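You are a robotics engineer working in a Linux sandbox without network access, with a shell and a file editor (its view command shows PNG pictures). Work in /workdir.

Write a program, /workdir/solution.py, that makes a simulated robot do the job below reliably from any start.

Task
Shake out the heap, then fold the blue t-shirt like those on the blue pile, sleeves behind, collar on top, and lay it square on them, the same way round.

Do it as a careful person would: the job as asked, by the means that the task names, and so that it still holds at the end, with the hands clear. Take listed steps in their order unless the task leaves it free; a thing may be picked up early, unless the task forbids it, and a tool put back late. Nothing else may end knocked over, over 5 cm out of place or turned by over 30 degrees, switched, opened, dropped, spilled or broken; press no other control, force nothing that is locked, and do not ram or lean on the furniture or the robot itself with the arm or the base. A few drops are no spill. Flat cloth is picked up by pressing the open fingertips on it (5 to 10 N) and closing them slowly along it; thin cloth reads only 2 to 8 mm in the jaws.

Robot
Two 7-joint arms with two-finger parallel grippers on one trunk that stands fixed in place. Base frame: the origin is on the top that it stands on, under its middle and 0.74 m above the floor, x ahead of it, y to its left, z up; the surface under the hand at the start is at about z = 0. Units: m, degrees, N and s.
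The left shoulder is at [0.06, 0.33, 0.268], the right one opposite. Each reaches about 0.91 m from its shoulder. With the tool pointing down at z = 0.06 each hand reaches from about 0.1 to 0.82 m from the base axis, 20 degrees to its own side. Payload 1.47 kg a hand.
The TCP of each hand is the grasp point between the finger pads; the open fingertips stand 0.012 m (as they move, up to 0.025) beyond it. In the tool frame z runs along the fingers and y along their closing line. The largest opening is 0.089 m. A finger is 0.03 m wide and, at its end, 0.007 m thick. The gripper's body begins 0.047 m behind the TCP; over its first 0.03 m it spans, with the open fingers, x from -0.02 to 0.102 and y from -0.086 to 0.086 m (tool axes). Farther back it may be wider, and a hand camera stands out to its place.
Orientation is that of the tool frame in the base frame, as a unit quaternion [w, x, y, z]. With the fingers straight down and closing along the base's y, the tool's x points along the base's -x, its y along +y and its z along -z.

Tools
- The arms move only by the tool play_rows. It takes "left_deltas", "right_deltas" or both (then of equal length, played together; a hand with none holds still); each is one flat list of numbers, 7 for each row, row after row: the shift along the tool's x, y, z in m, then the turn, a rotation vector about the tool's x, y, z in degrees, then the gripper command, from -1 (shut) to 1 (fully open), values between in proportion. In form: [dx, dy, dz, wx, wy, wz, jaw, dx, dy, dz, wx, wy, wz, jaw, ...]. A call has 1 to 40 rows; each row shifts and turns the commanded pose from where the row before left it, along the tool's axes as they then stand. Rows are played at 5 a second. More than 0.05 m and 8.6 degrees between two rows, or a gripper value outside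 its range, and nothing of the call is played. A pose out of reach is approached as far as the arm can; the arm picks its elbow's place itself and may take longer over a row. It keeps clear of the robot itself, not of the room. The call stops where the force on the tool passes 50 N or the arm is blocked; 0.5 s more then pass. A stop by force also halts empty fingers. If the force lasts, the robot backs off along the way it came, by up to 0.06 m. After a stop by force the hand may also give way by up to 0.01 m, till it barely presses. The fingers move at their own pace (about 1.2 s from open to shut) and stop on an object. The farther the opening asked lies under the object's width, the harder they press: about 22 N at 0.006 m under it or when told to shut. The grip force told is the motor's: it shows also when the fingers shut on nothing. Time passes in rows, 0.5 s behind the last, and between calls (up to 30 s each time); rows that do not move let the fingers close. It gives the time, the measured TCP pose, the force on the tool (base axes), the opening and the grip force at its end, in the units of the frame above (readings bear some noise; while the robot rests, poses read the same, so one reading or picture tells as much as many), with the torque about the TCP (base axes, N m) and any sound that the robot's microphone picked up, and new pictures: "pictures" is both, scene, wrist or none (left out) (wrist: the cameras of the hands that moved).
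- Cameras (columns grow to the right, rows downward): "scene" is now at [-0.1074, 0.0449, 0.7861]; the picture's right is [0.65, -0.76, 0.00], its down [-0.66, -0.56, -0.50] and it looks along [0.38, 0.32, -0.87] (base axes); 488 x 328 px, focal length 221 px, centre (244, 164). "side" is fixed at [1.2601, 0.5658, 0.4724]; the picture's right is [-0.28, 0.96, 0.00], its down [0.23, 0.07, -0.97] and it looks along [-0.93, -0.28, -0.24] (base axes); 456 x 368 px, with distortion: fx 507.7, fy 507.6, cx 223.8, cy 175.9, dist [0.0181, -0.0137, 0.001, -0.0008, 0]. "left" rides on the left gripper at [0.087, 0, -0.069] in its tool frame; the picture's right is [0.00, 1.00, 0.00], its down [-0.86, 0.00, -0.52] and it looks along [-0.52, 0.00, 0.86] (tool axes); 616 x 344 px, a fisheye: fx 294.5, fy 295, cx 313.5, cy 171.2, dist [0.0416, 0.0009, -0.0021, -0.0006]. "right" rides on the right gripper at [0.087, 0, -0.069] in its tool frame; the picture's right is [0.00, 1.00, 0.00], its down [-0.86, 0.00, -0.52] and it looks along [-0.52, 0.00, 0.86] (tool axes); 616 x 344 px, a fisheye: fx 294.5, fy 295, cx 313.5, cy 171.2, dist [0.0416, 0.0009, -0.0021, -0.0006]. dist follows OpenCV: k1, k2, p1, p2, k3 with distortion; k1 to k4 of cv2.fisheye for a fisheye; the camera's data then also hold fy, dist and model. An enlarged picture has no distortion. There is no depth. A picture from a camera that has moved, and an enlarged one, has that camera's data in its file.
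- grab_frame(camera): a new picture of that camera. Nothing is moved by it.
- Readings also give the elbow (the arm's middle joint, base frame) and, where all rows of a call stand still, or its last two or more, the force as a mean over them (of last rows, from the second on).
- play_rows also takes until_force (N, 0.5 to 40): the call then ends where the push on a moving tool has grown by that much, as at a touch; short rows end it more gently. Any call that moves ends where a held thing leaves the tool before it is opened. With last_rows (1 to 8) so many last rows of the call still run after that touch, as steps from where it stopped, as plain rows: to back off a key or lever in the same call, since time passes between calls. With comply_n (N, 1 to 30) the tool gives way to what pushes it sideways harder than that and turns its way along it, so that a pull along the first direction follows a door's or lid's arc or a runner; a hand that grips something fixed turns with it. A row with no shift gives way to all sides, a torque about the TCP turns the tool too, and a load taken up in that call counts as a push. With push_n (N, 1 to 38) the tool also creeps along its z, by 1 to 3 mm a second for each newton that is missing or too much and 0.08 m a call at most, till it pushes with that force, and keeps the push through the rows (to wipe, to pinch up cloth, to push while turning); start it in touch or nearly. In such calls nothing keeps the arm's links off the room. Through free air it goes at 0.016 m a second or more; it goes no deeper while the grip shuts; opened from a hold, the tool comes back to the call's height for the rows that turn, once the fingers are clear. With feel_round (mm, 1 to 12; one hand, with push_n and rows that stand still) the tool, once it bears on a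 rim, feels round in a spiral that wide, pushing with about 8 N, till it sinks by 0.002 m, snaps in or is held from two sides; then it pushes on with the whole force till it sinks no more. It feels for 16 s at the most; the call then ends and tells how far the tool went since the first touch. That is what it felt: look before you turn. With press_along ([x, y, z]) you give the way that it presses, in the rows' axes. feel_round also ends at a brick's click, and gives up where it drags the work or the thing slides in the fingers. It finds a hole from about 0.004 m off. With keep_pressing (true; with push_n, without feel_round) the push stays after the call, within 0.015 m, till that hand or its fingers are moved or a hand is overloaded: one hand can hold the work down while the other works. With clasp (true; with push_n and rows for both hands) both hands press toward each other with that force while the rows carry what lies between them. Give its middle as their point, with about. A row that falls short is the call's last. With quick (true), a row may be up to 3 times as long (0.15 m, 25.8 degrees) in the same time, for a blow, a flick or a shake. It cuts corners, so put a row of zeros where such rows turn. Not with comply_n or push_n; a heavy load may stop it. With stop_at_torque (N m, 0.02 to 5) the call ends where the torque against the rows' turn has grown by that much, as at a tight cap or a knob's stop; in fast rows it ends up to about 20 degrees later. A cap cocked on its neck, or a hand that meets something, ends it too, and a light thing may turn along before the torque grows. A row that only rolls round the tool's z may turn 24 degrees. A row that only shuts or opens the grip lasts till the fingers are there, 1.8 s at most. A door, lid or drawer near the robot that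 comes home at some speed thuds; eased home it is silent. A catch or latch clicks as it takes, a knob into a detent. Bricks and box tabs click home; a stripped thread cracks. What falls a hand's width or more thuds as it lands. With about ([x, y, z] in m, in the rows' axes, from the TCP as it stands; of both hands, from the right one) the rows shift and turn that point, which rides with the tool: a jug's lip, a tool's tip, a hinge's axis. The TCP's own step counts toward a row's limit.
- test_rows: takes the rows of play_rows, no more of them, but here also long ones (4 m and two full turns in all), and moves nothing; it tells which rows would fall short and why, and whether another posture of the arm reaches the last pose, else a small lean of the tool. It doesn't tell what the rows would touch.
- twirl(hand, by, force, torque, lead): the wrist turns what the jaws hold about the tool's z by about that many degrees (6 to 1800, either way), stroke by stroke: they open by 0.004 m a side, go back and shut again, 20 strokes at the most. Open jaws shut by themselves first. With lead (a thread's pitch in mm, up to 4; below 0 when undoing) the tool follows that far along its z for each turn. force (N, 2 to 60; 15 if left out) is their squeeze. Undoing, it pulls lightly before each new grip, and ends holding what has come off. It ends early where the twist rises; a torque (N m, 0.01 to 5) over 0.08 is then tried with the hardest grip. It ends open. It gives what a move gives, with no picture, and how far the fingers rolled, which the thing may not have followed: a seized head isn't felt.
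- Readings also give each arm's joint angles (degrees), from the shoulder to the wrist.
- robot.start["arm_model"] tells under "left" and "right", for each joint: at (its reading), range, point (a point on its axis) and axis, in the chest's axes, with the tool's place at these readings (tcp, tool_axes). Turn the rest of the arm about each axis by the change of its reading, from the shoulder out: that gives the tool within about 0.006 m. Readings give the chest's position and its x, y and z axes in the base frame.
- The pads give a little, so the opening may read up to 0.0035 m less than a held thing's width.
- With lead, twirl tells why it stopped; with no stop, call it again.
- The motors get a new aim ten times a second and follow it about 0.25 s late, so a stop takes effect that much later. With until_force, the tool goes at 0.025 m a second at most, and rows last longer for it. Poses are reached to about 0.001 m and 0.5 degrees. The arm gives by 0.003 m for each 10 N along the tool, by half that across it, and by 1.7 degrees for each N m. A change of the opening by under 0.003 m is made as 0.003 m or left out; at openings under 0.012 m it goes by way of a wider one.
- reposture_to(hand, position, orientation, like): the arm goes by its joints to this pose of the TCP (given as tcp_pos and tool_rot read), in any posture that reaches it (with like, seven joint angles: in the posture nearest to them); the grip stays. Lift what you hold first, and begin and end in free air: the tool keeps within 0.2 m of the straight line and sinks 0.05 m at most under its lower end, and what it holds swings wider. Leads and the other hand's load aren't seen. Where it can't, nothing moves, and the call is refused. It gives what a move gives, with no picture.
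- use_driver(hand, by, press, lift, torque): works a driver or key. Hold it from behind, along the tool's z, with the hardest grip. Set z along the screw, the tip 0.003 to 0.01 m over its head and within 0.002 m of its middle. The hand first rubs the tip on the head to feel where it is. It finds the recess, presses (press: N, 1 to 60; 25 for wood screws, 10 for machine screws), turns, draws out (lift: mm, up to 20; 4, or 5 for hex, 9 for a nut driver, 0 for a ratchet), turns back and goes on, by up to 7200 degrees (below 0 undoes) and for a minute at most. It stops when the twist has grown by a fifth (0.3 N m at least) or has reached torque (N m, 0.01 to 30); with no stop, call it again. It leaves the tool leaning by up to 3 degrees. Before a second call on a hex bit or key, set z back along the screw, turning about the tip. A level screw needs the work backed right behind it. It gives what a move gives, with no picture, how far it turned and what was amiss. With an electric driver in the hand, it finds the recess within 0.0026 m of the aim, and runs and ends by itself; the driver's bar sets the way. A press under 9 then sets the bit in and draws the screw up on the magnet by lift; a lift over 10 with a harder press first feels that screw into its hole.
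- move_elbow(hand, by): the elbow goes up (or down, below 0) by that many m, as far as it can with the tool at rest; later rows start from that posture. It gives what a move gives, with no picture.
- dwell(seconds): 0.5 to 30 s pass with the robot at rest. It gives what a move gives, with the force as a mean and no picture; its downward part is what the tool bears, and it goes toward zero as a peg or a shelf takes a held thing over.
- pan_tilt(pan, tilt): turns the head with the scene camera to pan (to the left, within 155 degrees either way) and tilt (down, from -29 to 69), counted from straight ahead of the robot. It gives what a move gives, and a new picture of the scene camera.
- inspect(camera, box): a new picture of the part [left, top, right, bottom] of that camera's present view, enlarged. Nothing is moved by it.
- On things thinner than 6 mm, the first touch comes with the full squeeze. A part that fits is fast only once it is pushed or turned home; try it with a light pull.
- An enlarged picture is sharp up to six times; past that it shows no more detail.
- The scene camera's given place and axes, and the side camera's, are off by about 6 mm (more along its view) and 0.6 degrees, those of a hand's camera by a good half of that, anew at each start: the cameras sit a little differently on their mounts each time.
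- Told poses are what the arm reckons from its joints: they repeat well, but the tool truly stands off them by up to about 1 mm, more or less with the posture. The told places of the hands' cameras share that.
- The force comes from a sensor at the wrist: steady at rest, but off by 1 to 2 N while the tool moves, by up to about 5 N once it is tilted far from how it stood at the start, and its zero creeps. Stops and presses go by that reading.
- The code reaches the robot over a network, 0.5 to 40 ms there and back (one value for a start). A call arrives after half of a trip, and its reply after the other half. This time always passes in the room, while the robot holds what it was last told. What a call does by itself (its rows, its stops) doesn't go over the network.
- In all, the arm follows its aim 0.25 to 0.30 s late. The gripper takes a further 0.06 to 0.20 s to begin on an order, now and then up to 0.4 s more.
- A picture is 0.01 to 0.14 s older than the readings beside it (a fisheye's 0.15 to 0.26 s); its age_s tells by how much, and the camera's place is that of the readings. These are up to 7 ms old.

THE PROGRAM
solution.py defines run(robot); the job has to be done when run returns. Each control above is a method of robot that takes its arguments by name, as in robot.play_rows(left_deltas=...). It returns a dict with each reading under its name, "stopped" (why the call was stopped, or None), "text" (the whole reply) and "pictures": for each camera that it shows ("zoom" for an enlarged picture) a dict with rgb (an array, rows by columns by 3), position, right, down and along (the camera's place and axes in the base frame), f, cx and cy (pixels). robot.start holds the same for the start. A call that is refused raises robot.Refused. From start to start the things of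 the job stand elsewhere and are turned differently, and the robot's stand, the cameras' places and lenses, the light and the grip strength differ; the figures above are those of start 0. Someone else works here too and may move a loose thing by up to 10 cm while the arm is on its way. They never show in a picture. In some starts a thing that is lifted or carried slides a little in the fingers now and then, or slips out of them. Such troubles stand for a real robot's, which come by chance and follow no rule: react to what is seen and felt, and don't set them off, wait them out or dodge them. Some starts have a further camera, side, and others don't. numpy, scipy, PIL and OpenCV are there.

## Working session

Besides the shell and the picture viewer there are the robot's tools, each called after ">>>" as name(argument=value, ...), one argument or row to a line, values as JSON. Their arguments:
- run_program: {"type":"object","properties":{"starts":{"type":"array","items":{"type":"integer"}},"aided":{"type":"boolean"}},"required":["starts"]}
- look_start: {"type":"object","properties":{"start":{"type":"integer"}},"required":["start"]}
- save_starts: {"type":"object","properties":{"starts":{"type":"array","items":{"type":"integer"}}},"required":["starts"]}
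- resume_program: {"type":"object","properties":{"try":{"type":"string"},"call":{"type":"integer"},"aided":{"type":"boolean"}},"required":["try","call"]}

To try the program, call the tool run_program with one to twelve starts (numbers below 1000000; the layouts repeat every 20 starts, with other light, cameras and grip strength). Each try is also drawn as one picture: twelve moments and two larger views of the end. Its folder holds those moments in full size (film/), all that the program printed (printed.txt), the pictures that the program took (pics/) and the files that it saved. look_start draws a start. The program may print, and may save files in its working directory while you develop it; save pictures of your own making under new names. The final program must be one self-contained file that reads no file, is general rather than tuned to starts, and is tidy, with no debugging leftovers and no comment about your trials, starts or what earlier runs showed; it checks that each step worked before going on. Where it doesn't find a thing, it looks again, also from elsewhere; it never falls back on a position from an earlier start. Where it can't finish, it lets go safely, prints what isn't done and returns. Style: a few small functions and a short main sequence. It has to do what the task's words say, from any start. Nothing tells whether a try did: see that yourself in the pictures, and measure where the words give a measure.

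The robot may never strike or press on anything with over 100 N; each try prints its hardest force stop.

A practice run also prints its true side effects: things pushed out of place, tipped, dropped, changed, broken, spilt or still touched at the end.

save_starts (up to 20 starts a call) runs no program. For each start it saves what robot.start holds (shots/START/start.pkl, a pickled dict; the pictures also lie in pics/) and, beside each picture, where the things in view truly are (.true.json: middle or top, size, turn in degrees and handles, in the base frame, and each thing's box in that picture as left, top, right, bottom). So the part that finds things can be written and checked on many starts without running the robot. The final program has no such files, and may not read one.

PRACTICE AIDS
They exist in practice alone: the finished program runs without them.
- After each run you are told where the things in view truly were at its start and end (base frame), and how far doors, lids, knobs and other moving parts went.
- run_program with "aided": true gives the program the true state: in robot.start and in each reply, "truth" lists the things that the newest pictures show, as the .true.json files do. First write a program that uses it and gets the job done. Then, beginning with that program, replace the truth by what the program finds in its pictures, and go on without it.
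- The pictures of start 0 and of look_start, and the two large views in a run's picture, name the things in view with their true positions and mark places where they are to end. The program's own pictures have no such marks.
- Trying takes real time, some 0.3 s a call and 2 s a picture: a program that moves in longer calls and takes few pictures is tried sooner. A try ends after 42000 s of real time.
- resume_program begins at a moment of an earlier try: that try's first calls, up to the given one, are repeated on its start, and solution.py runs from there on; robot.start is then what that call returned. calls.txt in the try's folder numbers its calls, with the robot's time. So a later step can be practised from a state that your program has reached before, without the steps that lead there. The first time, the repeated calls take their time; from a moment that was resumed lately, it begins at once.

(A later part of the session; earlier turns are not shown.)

View /workdir/v/all_scene.png

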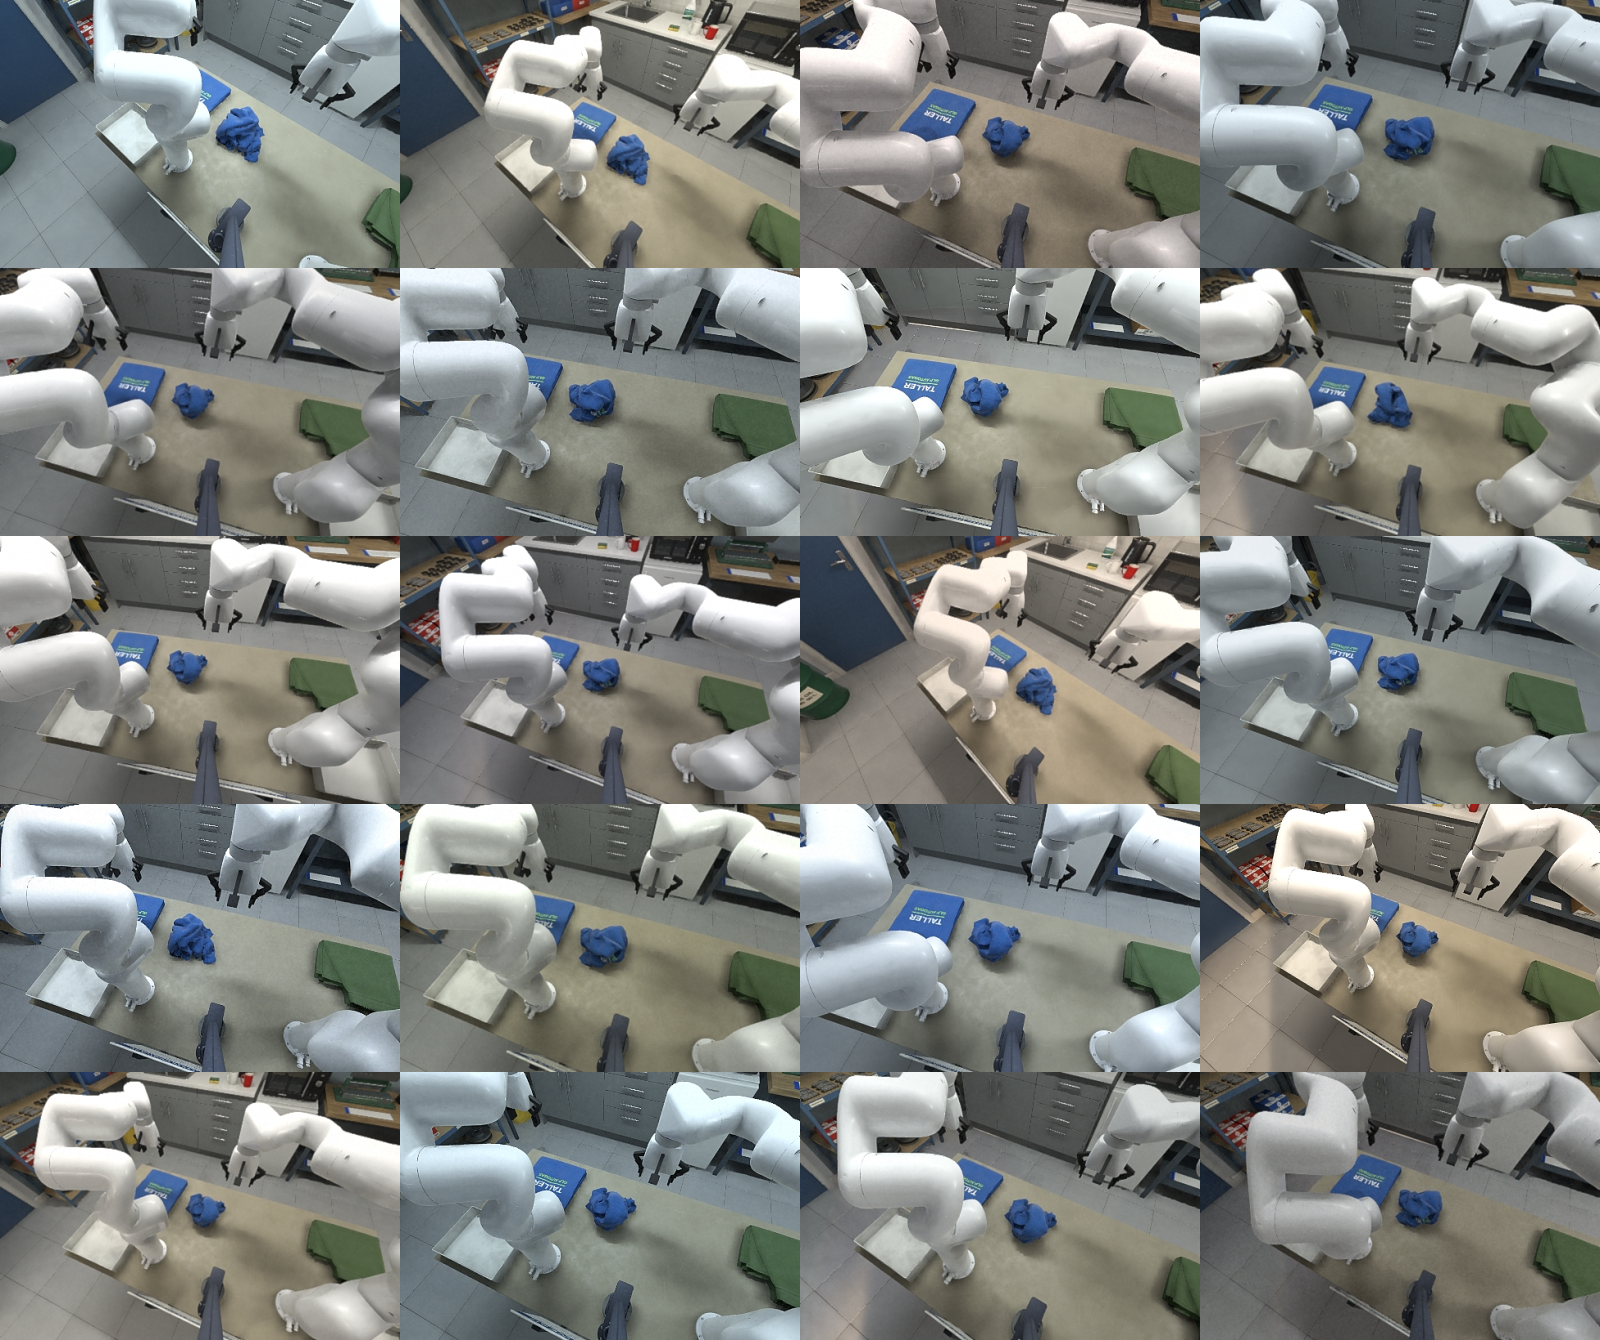

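View /workdir/v/all_side.png

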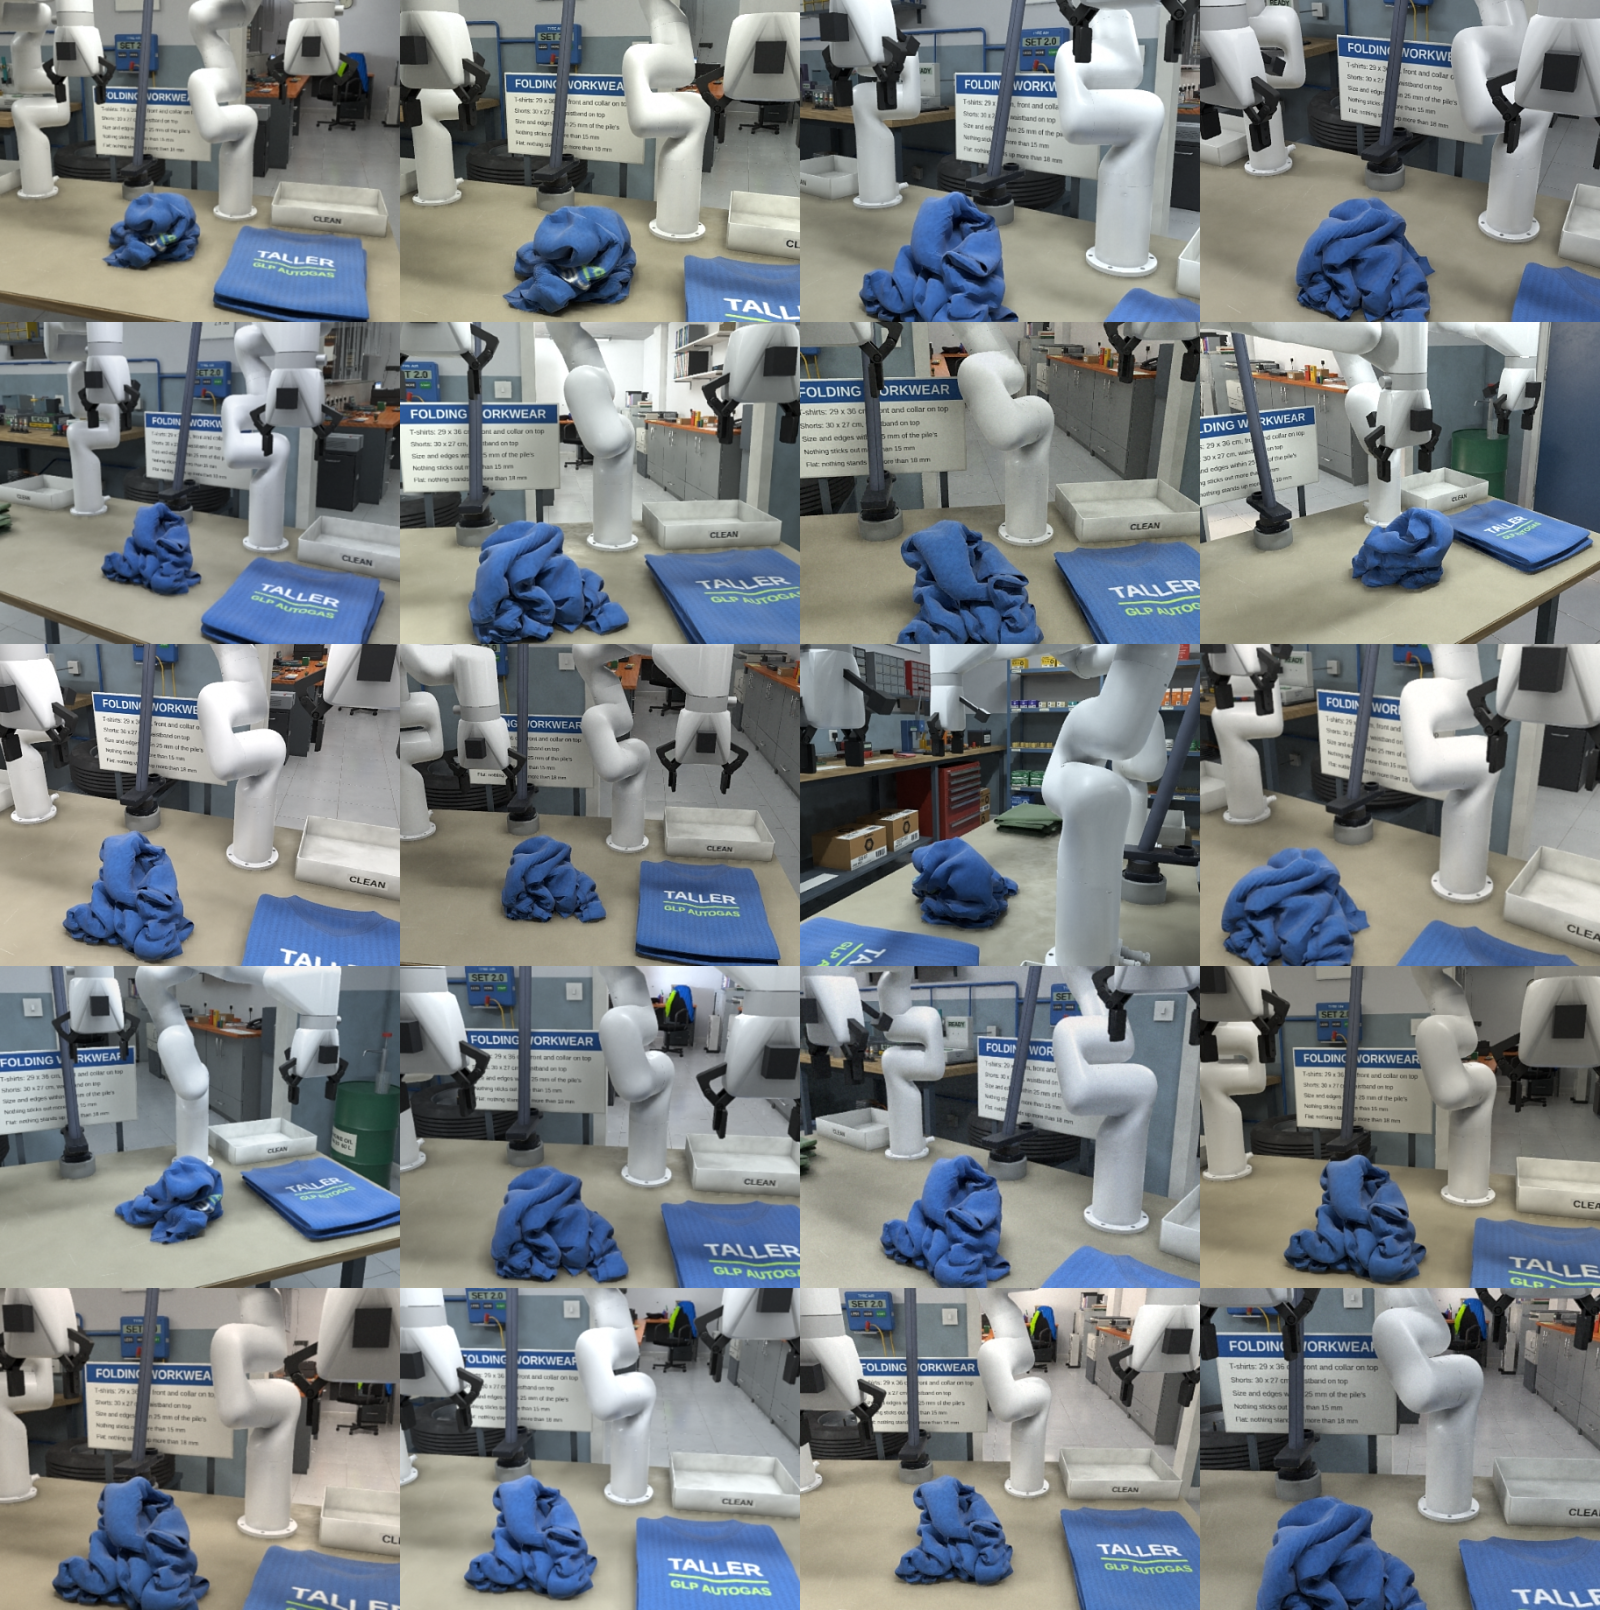

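```bash
cd /workdir; mkdir -p dev; cat > dev/lib0.py <<'EOF'
import time, pickle, json
import numpy as np, cv2
from scipy.spatial.transform import Rotation as Rot, Slerp

HANDS = ("left", "right")
DOWN = Rot.from_quat([0, 1, 0, 0])

def down(yaw=0.0):
    return Rot.from_euler("z", yaw, degrees=True) * DOWN

def frame(z, y):
    z = np.array(z, float); z /= np.linalg.norm(z)
    y = np.array(y, float); y -= z * (y @ z); y /= np.linalg.norm(y)
    return Rot.from_matrix(np.column_stack([np.cross(y, z), y, z]))

class Bot:
    def __init__(s, robot):
        s.r = robot; s.last = dict(robot.start); s.n = 0
        s.jaw = {h: (1.0 if s.last[h + "_grip_width"] > 0.07 else -1.0 if s.last[h + "_grip_width"] < 0.02 else s.last[h + "_grip_width"]/0.0445-1) for h in HANDS}
        s.t0 = time.time()
    def note(s, out):
        s.last.update({k: v for k, v in out.items() if k != "pictures"})
        return out
    def pos(s, h): return np.array(s.last[h + "_tcp_pos"], float)
    def rot(s, h):
        w, x, y, z = s.last[h + "_tool_rot"]; return Rot.from_quat([x, y, z, w])
    def rows(s, h, poses):
        p, R = s.pos(h), s.rot(h); out = []
        for q, Q, jaw in poses:
            out += list(R.inv().apply(q - p)) + list((R.inv() * Q).as_rotvec(degrees=True)) + [jaw]
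            p, R = q, Q
        return [float(v) for v in out]
    def play(s, tracks, **kw):
        n = len(next(iter(tracks.values())))
        for i in range(0, n, 40):
            out = s.note(s.r.play_rows(**{h + "_deltas": s.rows(h, t[i:i + 40]) for h, t in tracks.items()}, **kw))
            for h, t in tracks.items(): s.jaw[h] = t[i:i+40][-1][2]
            if out["stopped"]:
                print("   stopped:", out["stopped"]); break
        return out
    def path(s, legs, step=0.045, turn=8.0):
        """legs: list of dict hand -> (pos, rot, jaw), optional 'step', 'n'"""
        hands = [h for h in HANDS if any(h in l for l in legs)]
        cur = {h: (s.pos(h), s.rot(h), s.jaw[h]) for h in hands}
        tracks = {h: [] for h in hands}
        for leg in legs:
            goal = {}
            for h in hands:
                g = list(leg.get(h, ())) + [None] * 3
                goal[h] = tuple(c if v is None else v for c, v in zip(cur[h], g))
                goal[h] = (np.array(goal[h][0], float),) + goal[h][1:]
            n = leg.get("n", 1)
            for h in hands:
                n = max(n, int(np.ceil(np.linalg.norm(goal[h][0] - cur[h][0]) / leg.get("step", step) - 1e-6)),
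                        int(np.ceil(np.degrees((cur[h][1].inv() * goal[h][1]).magnitude()) / leg.get("turn", turn) - 1e-6)))
            for h in hands:
                rv = (cur[h][1].inv() * goal[h][1]).as_rotvec()
                for k in range(1, n + 1):
                    t = k / n
                    j = cur[h][2] + (goal[h][2] - cur[h][2]) * t if leg.get("ramp") else goal[h][2]
                    tracks[h].append((cur[h][0] + (goal[h][0] - cur[h][0]) * t, cur[h][1] * Rot.from_rotvec(rv * t), j))
            cur = goal
        return tracks
    def go(s, *legs, step=0.045, turn=8.0, **kw):
        return s.play(s.path(legs, step, turn), **kw)
    def say(s, tag):
        L = s.last
        print(f"[{tag}] t={L['time']} wall={time.time()-s.t0:.0f}", *[f"\n    {h} p={L[h+'_tcp_pos']} w={L[h+'_grip_width']} F={L[h+'_force']} g={L[h+'_grasp_force']} q={L[h+'_joint angles']}" for h in HANDS])
    def keep(s, name, out):
        pickle.dump(out, open(f"{name}.pkl", "wb"))
        for t in out.get("truth", []) or []:
            if t["name"] == "blue t-shirt": print("   truth", name, t)
EOF
cat > dev/e1.py <<'EOF'
def run(robot):
    b = Bot(robot); b.say("start")
    b.go(dict(left=([0.30, 0.62, 0.40], down(0)), right=([0.30, -0.62, 0.40], down(0))), pictures="wrist"); b.say("parked")
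    o = robot.pan_tilt(pan=0, tilt=62); b.keep("a", o); print(o["text"])
    o = robot.inspect(camera="scene", box=[122, 60, 366, 224]); b.keep("b", o); print(o["text"])
    print({k:(v if k!='rgb' else v.shape) for k,v in o["pictures"]["zoom"].items()})
    b.say("looked")
    t = [t for t in robot.start["truth"] if t["name"] == "blue t-shirt"][0]
    c = np.array(t["centre"])
    b.go(dict(left=([c[0], c[1], 0.30], down(0))), dict(left=([c[0], c[1], t["top_z"] - 0.05],))); b.say("down")
    b.go(dict(left=(None, None, -1), n=2)); b.say("shut")
    o = b.go(dict(left=([0.35, 0.05, 0.45],)), dict(left=([0.35, 0.05, 0.75], frame([0, -1, -0.3], [1, 0, 0]))), pictures="both"); b.say("up"); b.keep("c", o)
    o = robot.grab_frame(camera="side"); b.keep("d", o)
    b.say("end")
EOF
cat dev/lib0.py dev/e1.py > solution.py
```

```text
(no output)
```

>>> run_program(
  starts=[0],
  aided=true,
)

```text
start 0: the program ran to its end; ended at 16 s after 7 calls; force stops 0; side effects: none; picture: runs/002_start0/film.png
truly, at the start (base frame, m): blue t-shirt middle [0.341, 0.198, 0.044], its own corners (two of the hem, then the upper outer ends) [[0.248, 0.19, 0.004], [0.352, 0.216, 0.002], [0.261, 0.073, 0.012], [0.273, 0.257, 0.001]], the middle of its top edge [0.451, 0.166, 0.005], 12% lying open; folded blue t-shirt middle [0.369, 0.521, 0.029], turned 89.0 degrees; folded blue t-shirt middle [0.364, 0.53, 0.009], turned 87.0 degrees
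truly, at the end (base frame, m): blue t-shirt middle [0.341, 0.198, 0.044], its own corners (two of the hem, then the upper outer ends) [[0.248, 0.19, 0.004], [0.352, 0.216, 0.002], [0.261, 0.073, 0.012], [0.273, 0.257, 0.001]], the middle of its top edge [0.451, 0.166, 0.005], 12% lying open; green shorts middle [0.395, -0.564, 0.04], its own corners (two of the hem, then the upper outer ends) [[0.338, -0.381, 0.031], [0.323, -0.398, 0.042], [0.243, -0.512, 0.033], [0.243, -0.501, 0.043]], the middle of its top edge [0.235, -0.692, 0.049], 33% lying open; folded green shorts middle [0.373, -0.549, 0.024], turned 91.0 degrees; folded green shorts middle [0.391, -0.534, 0.008], turned 89.0 degrees
, [0.273, 0.257, 0.001]], 'lies_open': 0.12, 'neck': [0.451, 0.166, 0.005]}
2.00 times; it has an f, cx and cy of its own
{'position': array([-9.29e-02,  1.00e-04,  7.84e-01]), 'right': array([ 0.0026, -1.    ,  0.    ]), 'down': array([-0.8833, -0.0023, -0.4687]), 'along': array([ 0.4687,  0.0012, -0.8833]), 'f': 441.2, 'cx': 244.0, 'cy': 208.0, 'age_s': 0.031, 'rgb': (328, 488, 3)}
[looked] t=4.4 wall=7 
    left p=[0.3007, 0.6204, 0.4004] w=0.0888 F=[0.1, 0.3, 0.0] g=0.0 q=[-60.2, -18.0, 7.8, 106.7, 2.5, 91.2, 127.3] 
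    right p=[0.301, -0.62, 0.4003] w=0.0888 F=[0.2, 0.0, 0.0] g=0.2 q=[67.6, -73.3, -41.5, 99.4, -57.8, 131.4, -173.1]
   stopped: stopped in row 14 (left hand): the arm was blocked; the commanded pose is now the measured one
[down] t=9.2 wall=10 
    left p=[0.3405, 0.1992, 0.2094] w=0.0888 F=[-0.2, 0.2, 0.2] g=0.1 q=[-43.9, -58.7, 53.9, 144.5, 44.1, 82.9, 164.3] 
    right p=[0.301, -0.6199, 0.4004] w=0.0888 F=[0.1, -0.3, 0.0] g=0.0 q=[67.6, -73.3, -41.5, 99.4, -57.7, 131.4, -173.1]
[shut] t=11.4 wall=11 
    left p=[0.3406, 0.1997, 0.2094] w=0.0 F=[0.0, 0.2, -0.2] g=18.3 q=[-44.0, -58.7, 53.9, 144.6, 44.1, 82.9, 164.4] 
    right p=[0.301, -0.6199, 0.4004] w=0.0888 F=[0.3, -0.2, -0.1] g=0.2 q=[67.6, -73.3, -41.5, 99.4, -57.8, 131.4, -173.1]
[up] t=16.1 wall=17 
    left p=[0.3496, 0.0487, 0.7494] w=0.0 F=[-0.6, 2.2, -0.2] g=17.7 q=[-51.0, -25.8, 30.7, 81.5, 97.1, 111.1, 116.5] 
    right p=[0.301, -0.6199, 0.4004] w=0.0888 F=[0.2, -0.3, -0.2] g=0.2 q=[67.6, -73.3, -41.5, 99.4, -57.8, 131.4, -173.1]
   truth c {'name': 'blue t-shirt', 'centre': [0.341, 0.198, 0.044], 'corners': [[0.252, 0.269, 0.003], [0.276, 0.053, 0.007], [0.45, 0.126, 0.01], [0.405, 0.273, 0.061]], 'top_z': 0.144, 'own_corners': [[0.248, 0.19, 0.004], [0.352, 0.216, 0.002], [0.261, 0.073, 0.012], [0.273, 0.257, 0.001]], 'lies_open': 0.12, 'neck': [0.451, 0.166, 0.005]}
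   truth d {'name': 'blue t-shirt', 'centre': [0.341, 0.198, 0.044], 'corners': [[0.252, 0.269, 0.003], [0.276, 0.053, 0.007], [0.45, 0.126, 0.01], [0.405, 0.273, 0.061]], 'top_z': 0.144, 'own_corners': [[0.248, 0.19, 0.004], [0.352, 0.216, 0.002], [0.261, 0.073, 0.012], [0.273, 0.257, 0.001]], 'lies_open': 0.12, 'neck': [0.451, 0.166, 0.005]}
[end] t=16.1 wall=17 
    left p=[0.3496, 0.0487, 0.7494] w=0.0 F=[-0.6, 2.2, -0.2] g=17.7 q=[-51.0, -25.8, 30.7, 81.5, 97.1, 111.1, 116.5] 
    right p=[0.301, -0.6199, 0.4004] w=0.0888 F=[0.2, -0.3, -0.2] g=0.2 q=[67.6, -73.3, -41.5, 99.4, -57.8, 131.4, -173.1]
```

```bash
cd /workdir; ls -R runs/002_start0; cat runs/002_start0/calls.txt; head -c 3000 runs/002_start0/printed.txt
```

```text
runs/002_start0:
a.pkl
b.pkl
c.pkl
calls.txt
d.pkl
film
film.png
pics
printed.txt
solution.py

runs/002_start0/film:
00_0s.png
01_0s.png
02_6s.png
03_6s.png
04_6s.png
05_11s.png
06_11s.png
07_16s.png
08_16s.png
09_16s.png
10_16s.png
11_16s.png

runs/002_start0/pics:
000_left.json
000_left.png
000_right.json
000_right.png
000_scene.json
000_scene.png
000_side.json
000_side.png
001_left.json
001_left.png
001_right.json
001_right.png
002_scene.json
002_scene.png
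003_zoom.json
003_zoom.png
007_left.json
007_left.png
007_scene.json
007_scene.png
008_side.json
008_side.png
1 4.4 s play_rows
2 5.9 s pan_tilt
3 6.0 s inspect
4 9.2 s play_rows
5 11.4 s play_rows
6 16.1 s play_rows
7 16.2 s grab_frame
[start] t=0.0 wall=0 
    left p=[0.353, 0.5321, 0.3708] w=0.0888 F=[0.0, 0.0, 0.0] g=0.1 q=[-56.0, -24.2, 16.3, 115.9, 6.7, 87.4, 138.7] 
    right p=[0.3891, 0.0473, 0.3626] w=0.0888 F=[0.0, 0.0, 0.0] g=0.0 q=[43.8, 4.9, 5.5, 89.1, -0.5, 86.0, -130.7]
[parked] t=4.4 wall=5 
    left p=[0.3007, 0.6204, 0.4004] w=0.0888 F=[0.1, 0.3, 0.0] g=0.0 q=[-60.2, -18.0, 7.8, 106.7, 2.5, 91.2, 127.3] 
    right p=[0.301, -0.62, 0.4003] w=0.0888 F=[0.2, 0.0, 0.0] g=0.2 q=[67.6, -73.3, -41.5, 99.4, -57.8, 131.4, -173.1]
   truth a {'name': 'blue t-shirt', 'centre': [0.341, 0.198, 0.044], 'corners': [[0.252, 0.269, 0.003], [0.276, 0.053, 0.007], [0.45, 0.126, 0.01], [0.405, 0.273, 0.061]], 'top_z': 0.144, 'own_corners': [[0.248, 0.19, 0.004], [0.352, 0.216, 0.002], [0.261, 0.073, 0.012], [0.273, 0.257, 0.001]], 'lies_open': 0.12, 'neck': [0.451, 0.166, 0.005]}
time: 5.9
left_tcp_pos: [0.3007, 0.6204, 0.4004]
left_tool_rot: [0.0, -0.001, 1.0, -0.001]
left_force: [0.0, 0.2, 0.0]
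left_torque: [-0.04, 0.01, 0.0]
left_grip_width: 0.0888
left_grasp_force: 0.2
left_joint angles: [-60.2, -18.0, 7.8, 106.7, 2.5, 91.2, 127.3]
left_elbow: [0.0461, 0.2909, 0.5631]
right_tcp_pos: [0.301, -0.6199, 0.4004]
right_tool_rot: [0.0, -0.001, 1.0, 0.0]
right_force: [0.2, 0.0, -0.2]
right_torque: [-0.01, 0.03, 0.0]
right_grip_width: 0.0888
right_grasp_force: 0.0
right_joint angles: [67.6, -73.3, -41.5, 99.4, -57.8, 131.4, -173.1]
right_elbow: [-0.01, -0.592, 0.3899]
chest position: [-0.0, 0.0001, 0.2679]
chest axes: [[1.0, 0.0, 0.0], [0.0, 1.0, 0.0], [0.0, 0.0, 1.0]]
head pan, tilt: [0.2, 62.0]
   truth b {'name': 'blue t-shirt', 'centre': [0.341, 0.198, 0.044], 'corners': [[0.252, 0.269, 0.003], [0.276, 0.053, 0.007], [0.45, 0.126, 0.01], [0.405, 0.273, 0.061]], 'top_z': 0.144, 'own_corners': [[0.248, 0.19, 0.004], [0.352, 0.216, 0.002], [0.261, 0.073, 0.012], [0.273, 0.257, 0.001]], 'lies_open': 0.12, 'neck': [0.451, 0.166, 0.005]}
2.00 times; it has an f, cx and cy of its own
{'position': array([-9.29e-02,  1.00e-04,  7.84e-01]), 'right': array([ 0.0026, -1.    ,  0.    ]), 'down': array([-0.8833, -0.0023, -0.4687]), 'along': array([ 0.4687,  0.0012, -0.8833]), 'f': 441.2, 'cx': 244.0, 'cy': 208.0, 'age_s': 0.031, 'rgb': (328, 488, 3)}
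[looked] t=4.4 wall=7 
    left p=[0.3007, 0.6204, 0.4004] w=0.0888 F=[0.1, 0.3, 0.0] g=0.0 q=[-60.2, -18.0, 7.8, 106.7, 2.5, 91.2, 127.3] 
    right p=[0.301, -0.62, 0.4003] w=0.0888 F=[0.2, 0.0, 0.0] g=0.2 q=[67.6, -73.3, -41.5, 99.4, -57.8, 131.4, -173.1]
   stopped: stopped in row 14 (left hand): the arm was blocked; the commanded pose is now the measured one
[down] t=9.2 wall=10 
    left p=[0.3405, 0.1992, 0.2094] w=0.0888 F=[-0.2, 0.2, 0.2] g=0.1 q=[-43.9, -58.7, 53.9, 144.5, 44.1, 82.9, 164.3] 
    right p=[0.301, -0.6199, 0.4004] w=0.0888 F=[0.1, -0.3, 0.0] g=0.0 q=[67.6, -73.3, -41.5, 99.4, -57.7, 131.4, -173.1]
[shut] t=11.4 wall=11 
    left p=[0.3406, 0.1997, 0.2094] w=0.0 F=[0.0, 0.2, -0.2] g=18.3 q=[-44.0, -58.7, 53.9, 144.6, 44.1, 8
```

View /workdir/runs/002_start0/film.png

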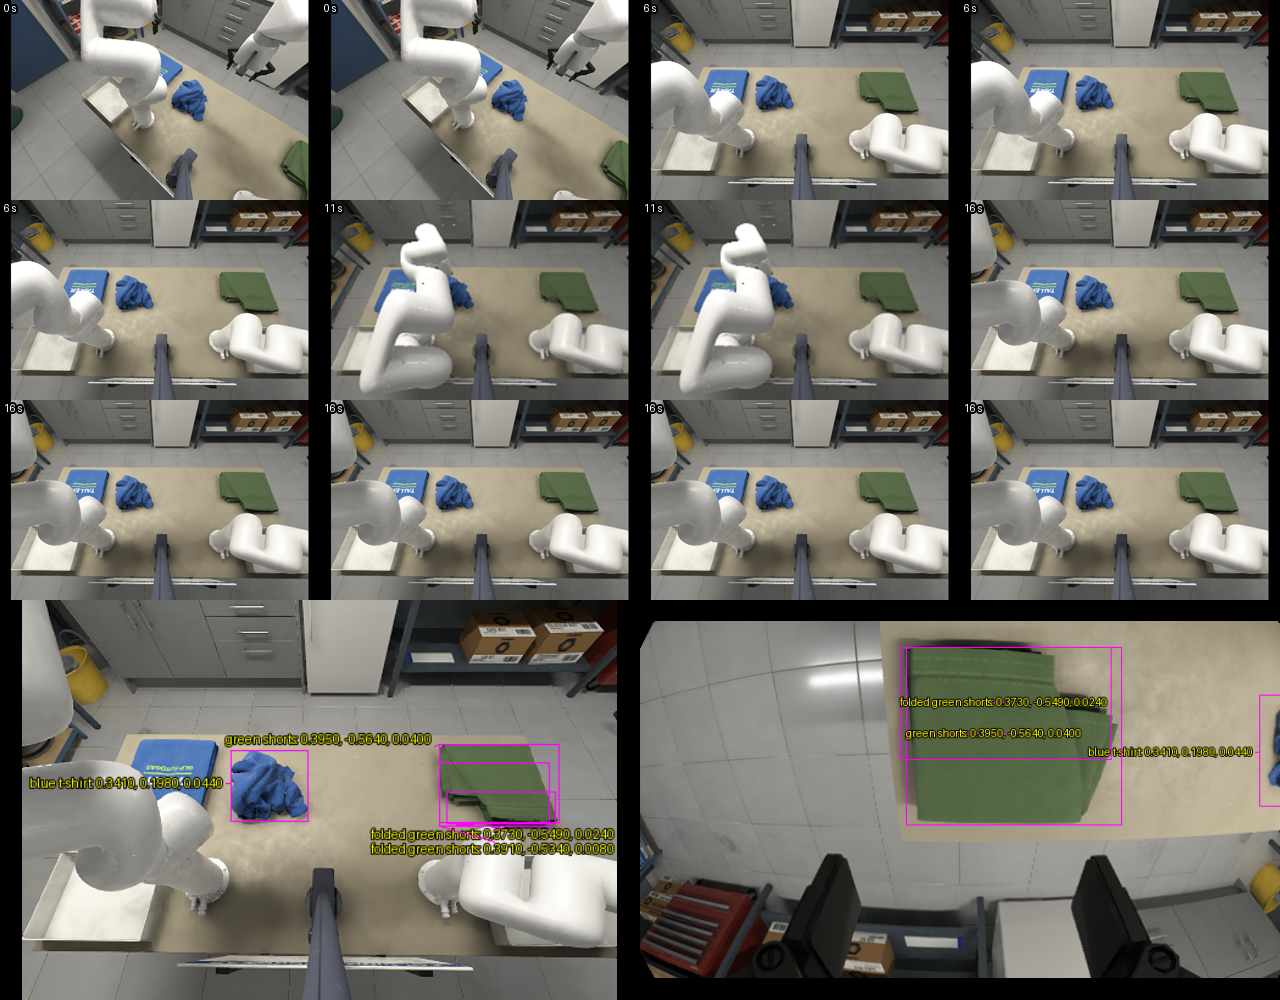

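```bash
cd /workdir; cat > dev/kin.py <<'EOF'
import numpy as np, pickle
from scipy.spatial.transform import Rotation as Rot
from scipy.optimize import least_squares
S=pickle.load(open('/workdir/shots/0/start.pkl','rb'))
def fk(h,q,full=False):
    m=S['arm_model'][h]; R=np.eye(3); t=np.zeros(3); pts=[]; axs=[]
    for p,a,d in zip(np.array(m['point']),np.array(m['axis']),np.radians(np.array(q)-m['at'])):
        pts.append(R@p+t+[0,0,0.268]); axs.append(R@a)
        Q=Rot.from_rotvec(a/np.linalg.norm(a)*d).as_matrix()
        t=t+R@(p-Q@p); R=R@Q
    P=R@m['tcp']+t+[0,0,0.268]; T=R@np.array(m['tool_axes']).T
    return (P,T,np.array(pts),np.array(axs)) if full else (P,T)
if __name__=='__main__':
    np.set_printoptions(precision=4,suppress=True)
    for h in ('left','right'):
        P,T,pts,axs=fk(h,np.zeros(7),True); print(h,P,'\n',T,'\n',pts,'\n',axs)
    print(fk('left',[-43.9, -58.7, 53.9, 144.5, 44.1, 82.9, 164.3],True))
    print(fk('right',[67.6, -73.3, -41.5, 99.4, -57.8, 131.4, -173.1],True))
EOF
python3 dev/kin.py
cat > dev/vis.py <<'EOF'
import numpy as np, cv2, json
def load(path):
    d=json.load(open(path.replace('.png','.json'))); d={k:(np.array(v) if isinstance(v,list) else v) for k,v in d.items()}
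    d['rgb']=cv2.imread(path)[:,:,::-1].copy(); return d
def project(pic,P):
    d=np.asarray(P,float)-pic['position']
    x,y,z=d@pic['right'],d@pic['down'],d@pic['along']
    if pic.get('model')=='fisheye':
        r=np.hypot(x,y)+1e-9; th=np.arctan2(r,z); k=pic['dist']
        s=th*(1+k[0]*th**2+k[1]*th**4+k[2]*th**6+k[3]*th**8)/r
    else: s=1/np.maximum(z,1e-6)
    return np.stack([pic['cx']+pic['f']*x*s,pic['cy']+pic.get('fy',pic['f'])*y*s],-1)
def ortho(pic,z=0.0,x0=-0.2,x1=0.75,y0=-0.85,y1=0.85,res=0.002):
    xs=np.arange(x1,x0,-res); ys=np.arange(y1,y0,-res)
    X,Y=np.meshgrid(xs,ys,indexing='ij'); uv=project(pic,np.stack([X,Y,np.full_like(X,z)],-1)).astype(np.float32)
    im=cv2.remap(pic['rgb'],uv[...,0]-.5,uv[...,1]-.5,cv2.INTER_LINEAR)[:,:,::-1].copy()
    for x in np.arange(np.ceil(x0*10)/10,x1,0.1):
        r=int((x1-x)/res); im[r,::6]=(0,255,255); cv2.putText(im,f'{x:.1f}',(2,r),0,0.4,(0,255,255))
    for y in np.arange(np.ceil(y0*10)/10,y1,0.1):
        c=int((y1-y)/res); im[::6,c]=(0,255,255); cv2.putText(im,f'{y:.1f}',(c,12),0,0.4,(0,255,255))
    return im
EOF
cd dev; python3 -c "
from vis import *
a=ortho(load('../runs/002_start0/pics/002_scene.png'))
b=ortho(load('../runs/002_start0/pics/001_left.png'),z=0.039)
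cv2.imwrite('../v/o.png',np.vstack([a,b]))"
```

```text
left [-0.041   0.3301  1.1502] 
 [[-1.      0.     -0.0001]
 [-0.     -1.      0.0001]
 [-0.0001  0.0001  1.    ]] 
 [[ 0.06    0.33    0.268 ]
 [ 0.06    0.33    0.268 ]
 [ 0.06    0.33    0.5611]
 [ 0.1125  0.33    0.561 ]
 [ 0.035   0.33    0.9034]
 [ 0.035   0.33    0.9034]
 [-0.041   0.33    1.0004]] 
 [[ 0.      0.     -1.    ]
 [-0.0001  1.      0.    ]
 [ 0.     -0.     -1.    ]
 [-0.0001  1.      0.    ]
 [ 0.0001 -0.     -1.    ]
 [-0.      1.     -0.    ]
 [ 0.0001 -0.0001 -1.    ]]
right [-0.041  -0.33    1.1503] 
 [[-1.     -0.0001  0.    ]
 [ 0.0001 -1.      0.0001]
 [ 0.      0.0001  1.    ]] 
 [[ 0.06   -0.33    0.268 ]
 [ 0.06   -0.33    0.268 ]
 [ 0.0601 -0.33    0.5611]
 [ 0.1125 -0.33    0.561 ]
 [ 0.035  -0.33    0.9036]
 [ 0.035  -0.33    0.9036]
 [-0.041  -0.33    1.0005]] 
 [[ 0.      0.      1.    ]
 [ 0.      1.      0.    ]
 [ 0.0001  0.      1.    ]
 [ 0.      1.      0.    ]
 [ 0.     -0.      1.    ]
 [ 0.0001  1.      0.    ]
 [ 0.      0.0001  1.    ]]
(array([0.3406, 0.1987, 0.2099]), array([[-1.    ,  0.0008, -0.0068],
       [ 0.0008,  1.    , -0.0013],
       [ 0.0068, -0.0013, -1.    ]]), array([[ 0.06  ,  0.33  ,  0.268 ],
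       [ 0.06  ,  0.33  ,  0.268 ],
       [-0.1204,  0.1563,  0.4203],
       [-0.0794,  0.137 ,  0.4467],
       [ 0.2691,  0.1786,  0.4572],
       [ 0.2691,  0.1786,  0.4572],
       [ 0.3416,  0.199 ,  0.3597]]), array([[ 0.    ,  0.    , -1.    ],
       [-0.6935,  0.7205,  0.    ],
       [ 0.6156,  0.5925, -0.5195],
       [-0.1062,  0.7156,  0.6904],
       [-0.9546, -0.2675,  0.1305],
       [-0.2698,  0.9629,  0.0005],
       [ 0.0068,  0.0013,  1.    ]]))
(array([ 0.3008, -0.6202,  0.4005]), array([[-1.    , -0.0013, -0.0006],
       [-0.0013,  1.    , -0.0009],
       [ 0.0006, -0.0009, -1.    ]]), array([[ 0.06  , -0.33  ,  0.268 ],
       [ 0.06  , -0.33  ,  0.268 ],
       [-0.047 , -0.5895,  0.3523],
       [-0.0105, -0.5923,  0.3899],
       [ 0.2255, -0.6293,  0.6473],
       [ 0.2255, -0.6293,  0.6473],
       [ 0.3008, -0.6201,  0.5503]]), array([[ 0.    ,  0.    ,  1.    ],
       [-0.9245,  0.3811,  0.    ],
       [-0.3651, -0.8856,  0.2874],
       [-0.6199,  0.4615,  0.6347],
       [ 0.7449,  0.0918,  0.6608],
       [-0.1215,  0.9926, -0.0009],
       [-0.0006, -0.0009, -1.    ]]))
```

View /workdir/v/o.png

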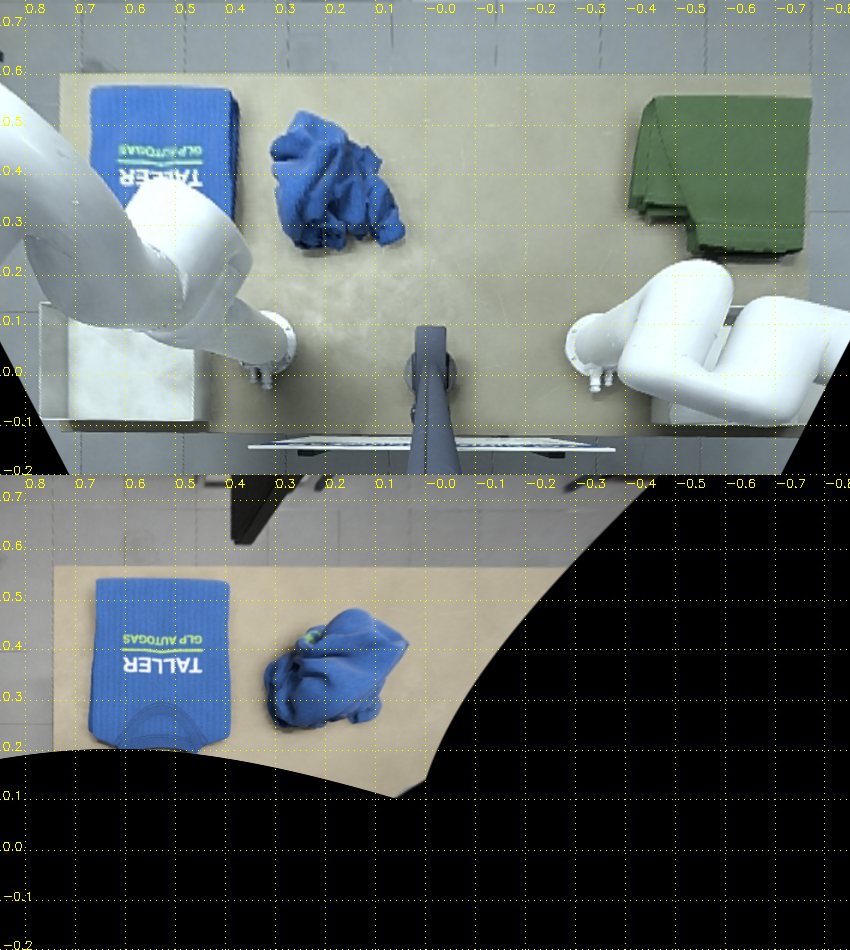

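```bash
cd /workdir; cat >> dev/lib0.py <<'EOF'

from scipy.optimize import least_squares
def fk(b, h, q, full=False):
    m = b.r.start["arm_model"][h] if "arm_model" in b.r.start else MODEL[h]
    R = np.eye(3); t = np.zeros(3); pts = []
    for p, a, d in zip(np.array(m["point"]), np.array(m["axis"]), np.radians(np.array(q) - m["at"])):
        pts.append(R @ p + t + [0, 0, 0.268])
        Q = Rot.from_rotvec(a / np.linalg.norm(a) * d).as_matrix()
        t = t + R @ (p - Q @ p); R = R @ Q
    P = R @ m["tcp"] + t + [0, 0, 0.268]; T = R @ np.array(m["tool_axes"]).T
    return (P, T, np.array(pts)) if full else (P, T)

LO = np.array([-170, -112, -170, 0, -170, -92, -170.]); HI = np.array([170, 114, 170, 178, 170, 175, 170.])
def ik(b, h, p, R):
    sg = 1 if h == "right" else -1
    az = np.degrees(np.arctan2(p[1] + sg * 0.33, p[0] - 0.06)) * sg
    best = None
    for q5, q6, q7 in [(0, 80, 0), (0, 80, 100), (0, 80, -100), (90, 60, 0), (-90, 60, 0), (90, 60, 120), (-90, 60, -120), (90, 60, -120), (-90, 60, 120)]:
        def f(q):
            P, T = fk(b, h, q)
            return np.r_[(P - p) * 100, (Rot.from_matrix(T) * R.inv()).as_rotvec() * 30, q[2] * 0.002, q[4] * 0.0005, q[6] * 0.0005]
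        r = least_squares(f, np.clip([az, 10, 0, 90, q5, q6, q7], LO + 1, HI - 1), bounds=(LO, HI))
        if best is None or r.cost < best.cost: best = r
    return best.x, best.cost
def repose(b, h, p, R):
    q, c = ik(b, h, np.array(p, float), R)
    x, y, z, w = R.as_quat()
    print("   repose", h, np.round(q), round(c, 3))
    return b.note(b.r.reposture_to(hand=h, position=[float(v) for v in p], orientation=[float(w), float(x), float(y), float(z)], like=[float(v) for v in q]))
EOF
python3 - <<'EOF'
import pickle
S=pickle.load(open('/workdir/shots/0/start.pkl','rb'))
open('/workdir/dev/lib0.py','a').write("\nMODEL = "+repr(S['arm_model'])+"\n")
EOF
cat > dev/e2.py <<'EOF'
def run(robot):
    b = Bot(robot); b.say("start")
    repose(b, "left", [0.40, 0.50, 0.35], down(180)); repose(b, "right", [0.40, -0.40, 0.35], down(180)); b.say("natural")
    t = [t for t in robot.start["truth"] if t["name"] == "blue t-shirt"][0]
    c = np.array(t["centre"])
    b.go(dict(left=([c[0], c[1], 0.30], down(180))), pictures="both"); b.say("above")
    b.go(dict(left=([c[0], c[1], t["top_z"] - 0.06],))); b.say("down")
    o = b.go(dict(left=(None, None, -1), n=2), pictures="wrist"); b.say("shut")
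    b.go(dict(left=([0.35, 0.1, 0.45],)), pictures="both"); b.say("half")
    o = b.go(dict(left=([0.40, 0.0, 0.85], frame([0, -1, -0.0], [-1, 0, 0]))), pictures="both"); b.say("up"); b.keep("c", o)
    o = robot.grab_frame(camera="side"); b.keep("d", o)
    o = robot.pan_tilt(pan=0, tilt=40); b.keep("a", o)
    repose(b, "right", [0.40, -0.40, 0.35], frame([0, 1, 0], [1, 0, 0])); b.say("side")
    o = robot.grab_frame(camera="right"); b.keep("e", o)
    b.say("end")
EOF
cat dev/lib0.py dev/e2.py > solution.py
```

```text
(no output)
```

>>> run_program(
  starts=[0],
  aided=true,
)

```text
start 0: the program ran to its end; ended at 26 s after 11 calls; force stops 0; side effects: staff tee is still touched; picture: runs/003_start0/film.png
truly, at the start (base frame, m): blue t-shirt middle [0.341, 0.198, 0.044], its own corners (two of the hem, then the upper outer ends) [[0.248, 0.19, 0.004], [0.352, 0.216, 0.002], [0.261, 0.073, 0.012], [0.273, 0.257, 0.001]], the middle of its top edge [0.451, 0.166, 0.005], 12% lying open; folded blue t-shirt middle [0.369, 0.521, 0.029], turned 89.0 degrees; folded blue t-shirt middle [0.364, 0.53, 0.009], turned 87.0 degrees
truly, at the end (base frame, m): blue t-shirt middle [0.416, -0.046, 0.716], its own corners (two of the hem, then the upper outer ends) [[0.36, -0.064, 0.598], [0.402, -0.072, 0.732], [0.376, -0.106, 0.599], [0.456, 0.011, 0.481]], the middle of its top edge [0.432, -0.079, 0.558], 8% lying open; green shorts middle [0.395, -0.564, 0.04], its own corners (two of the hem, then the upper outer ends) [[0.338, -0.381, 0.031], [0.323, -0.398, 0.042], [0.243, -0.512, 0.033], [0.243, -0.501, 0.043]], the middle of its top edge [0.235, -0.692, 0.049], 33% lying open; folded green shorts middle [0.373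, -0.549, 0.024], turned 91.0 degrees; folded green shorts middle [0.391, -0.534, 0.008], turned 89.0 degrees
t p=[0.3503, 0.1023, 0.4499] w=0.0124 F=[0.2, 0.0, -1.5] g=21.2 q=[-14.7, -22.7, 37.9, 96.4, 14.0, 101.7, 23.9] 
    right p=[0.3997, -0.3997, 0.3501] w=0.0888 F=[0.1, 0.4, 0.2] g=0.1 q=[-10.1, -25.3, -1.1, 121.2, -0.5, 84.2, -11.2]
[up] t=20.8 wall=229 
    left p=[0.3994, -0.001, 0.8495] w=0.0116 F=[-0.2, 3.3, -1.8] g=19.5 q=[13.3, -3.2, 3.5, 61.6, 81.1, 75.6, -57.3] 
    right p=[0.3997, -0.3999, 0.35] w=0.0888 F=[0.2, 0.3, 0.1] g=0.1 q=[-10.1, -25.2, -1.2, 121.2, -0.5, 84.2, -11.3]
   truth c {'name': 'blue t-shirt', 'centre': [0.417, -0.049, 0.716], 'corners': [[0.306, -0.072, 0.749], [0.474, -0.15, 0.576], [0.47, 0.024, 0.477], [0.39, 0.029, 0.582]], 'top_z': 0.924, 'own_corners': [[0.362, -0.065, 0.598], [0.402, -0.074, 0.733], [0.376, -0.109, 0.6], [0.459, -0.001, 0.48]], 'lies_open': 0.08, 'neck': [0.433, -0.086, 0.559]}
   truth d {'name': 'blue t-shirt', 'centre': [0.417, -0.049, 0.716], 'corners': [[0.307, -0.072, 0.749], [0.474, -0.148, 0.576], [0.469, 0.025, 0.477], [0.39, 0.03, 0.582]], 'top_z': 0.924, 'own_corners': [[0.363, -0.065, 0.598], [0.402, -0.074, 0.733], [0.376, -0.108, 0.599], [0.458, 0.001, 0.48]], 'lies_open': 0.08, 'neck': [0.433, -0.085, 0.559]}
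   truth a {'name': 'blue t-shirt', 'centre': [0.416, -0.047, 0.716], 'corners': [[0.363, -0.135, 0.606], [0.474, -0.145, 0.574], [0.468, 0.031, 0.478], [0.388, 0.032, 0.582]], 'top_z': 0.924, 'own_corners': [[0.36, -0.065, 0.598], [0.402, -0.073, 0.732], [0.375, -0.108, 0.599], [0.456, 0.007, 0.481]], 'lies_open': 0.08, 'neck': [0.432, -0.082, 0.559]}
   repose right [ -49.   11.    1.  115.   57.  126. -137.] 0.003
[side] t=26.2 wall=325 
    left p=[0.399, -0.0009, 0.8494] w=0.0116 F=[-0.5, 3.5, -1.7] g=19.5 q=[13.2, -3.3, 3.5, 61.7, 81.0, 75.6, -57.3] 
    right p=[0.3998, -0.4002, 0.3502] w=0.0888 F=[0.4, -1.4, -2.8] g=0.0 q=[-47.6, 10.8, -0.2, 115.4, 57.0, 126.7, -137.7]
   truth e {'name': 'blue t-shirt', 'centre': [0.416, -0.046, 0.716], 'corners': [[0.306, -0.072, 0.749], [0.475, -0.142, 0.574], [0.468, 0.035, 0.478], [0.388, 0.034, 0.583]], 'top_z': 0.924, 'own_corners': [[0.36, -0.064, 0.598], [0.402, -0.072, 0.732], [0.376, -0.106, 0.599], [0.456, 0.011, 0.481]], 'lies_open': 0.08, 'neck': [0.432, -0.079, 0.558]}
[end] t=26.2 wall=327 
    left p=[0.399, -0.0009, 0.8494] w=0.0116 F=[-0.5, 3.5, -1.7] g=19.5 q=[13.2, -3.3, 3.5, 61.7, 81.0, 75.6, -57.3] 
    right p=[0.3998, -0.4002, 0.3502] w=0.0888 F=[0.4, -1.4, -2.8] g=0.0 q=[-47.6, 10.8, -0.2, 115.4, 57.0, 126.7, -137.7]
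```

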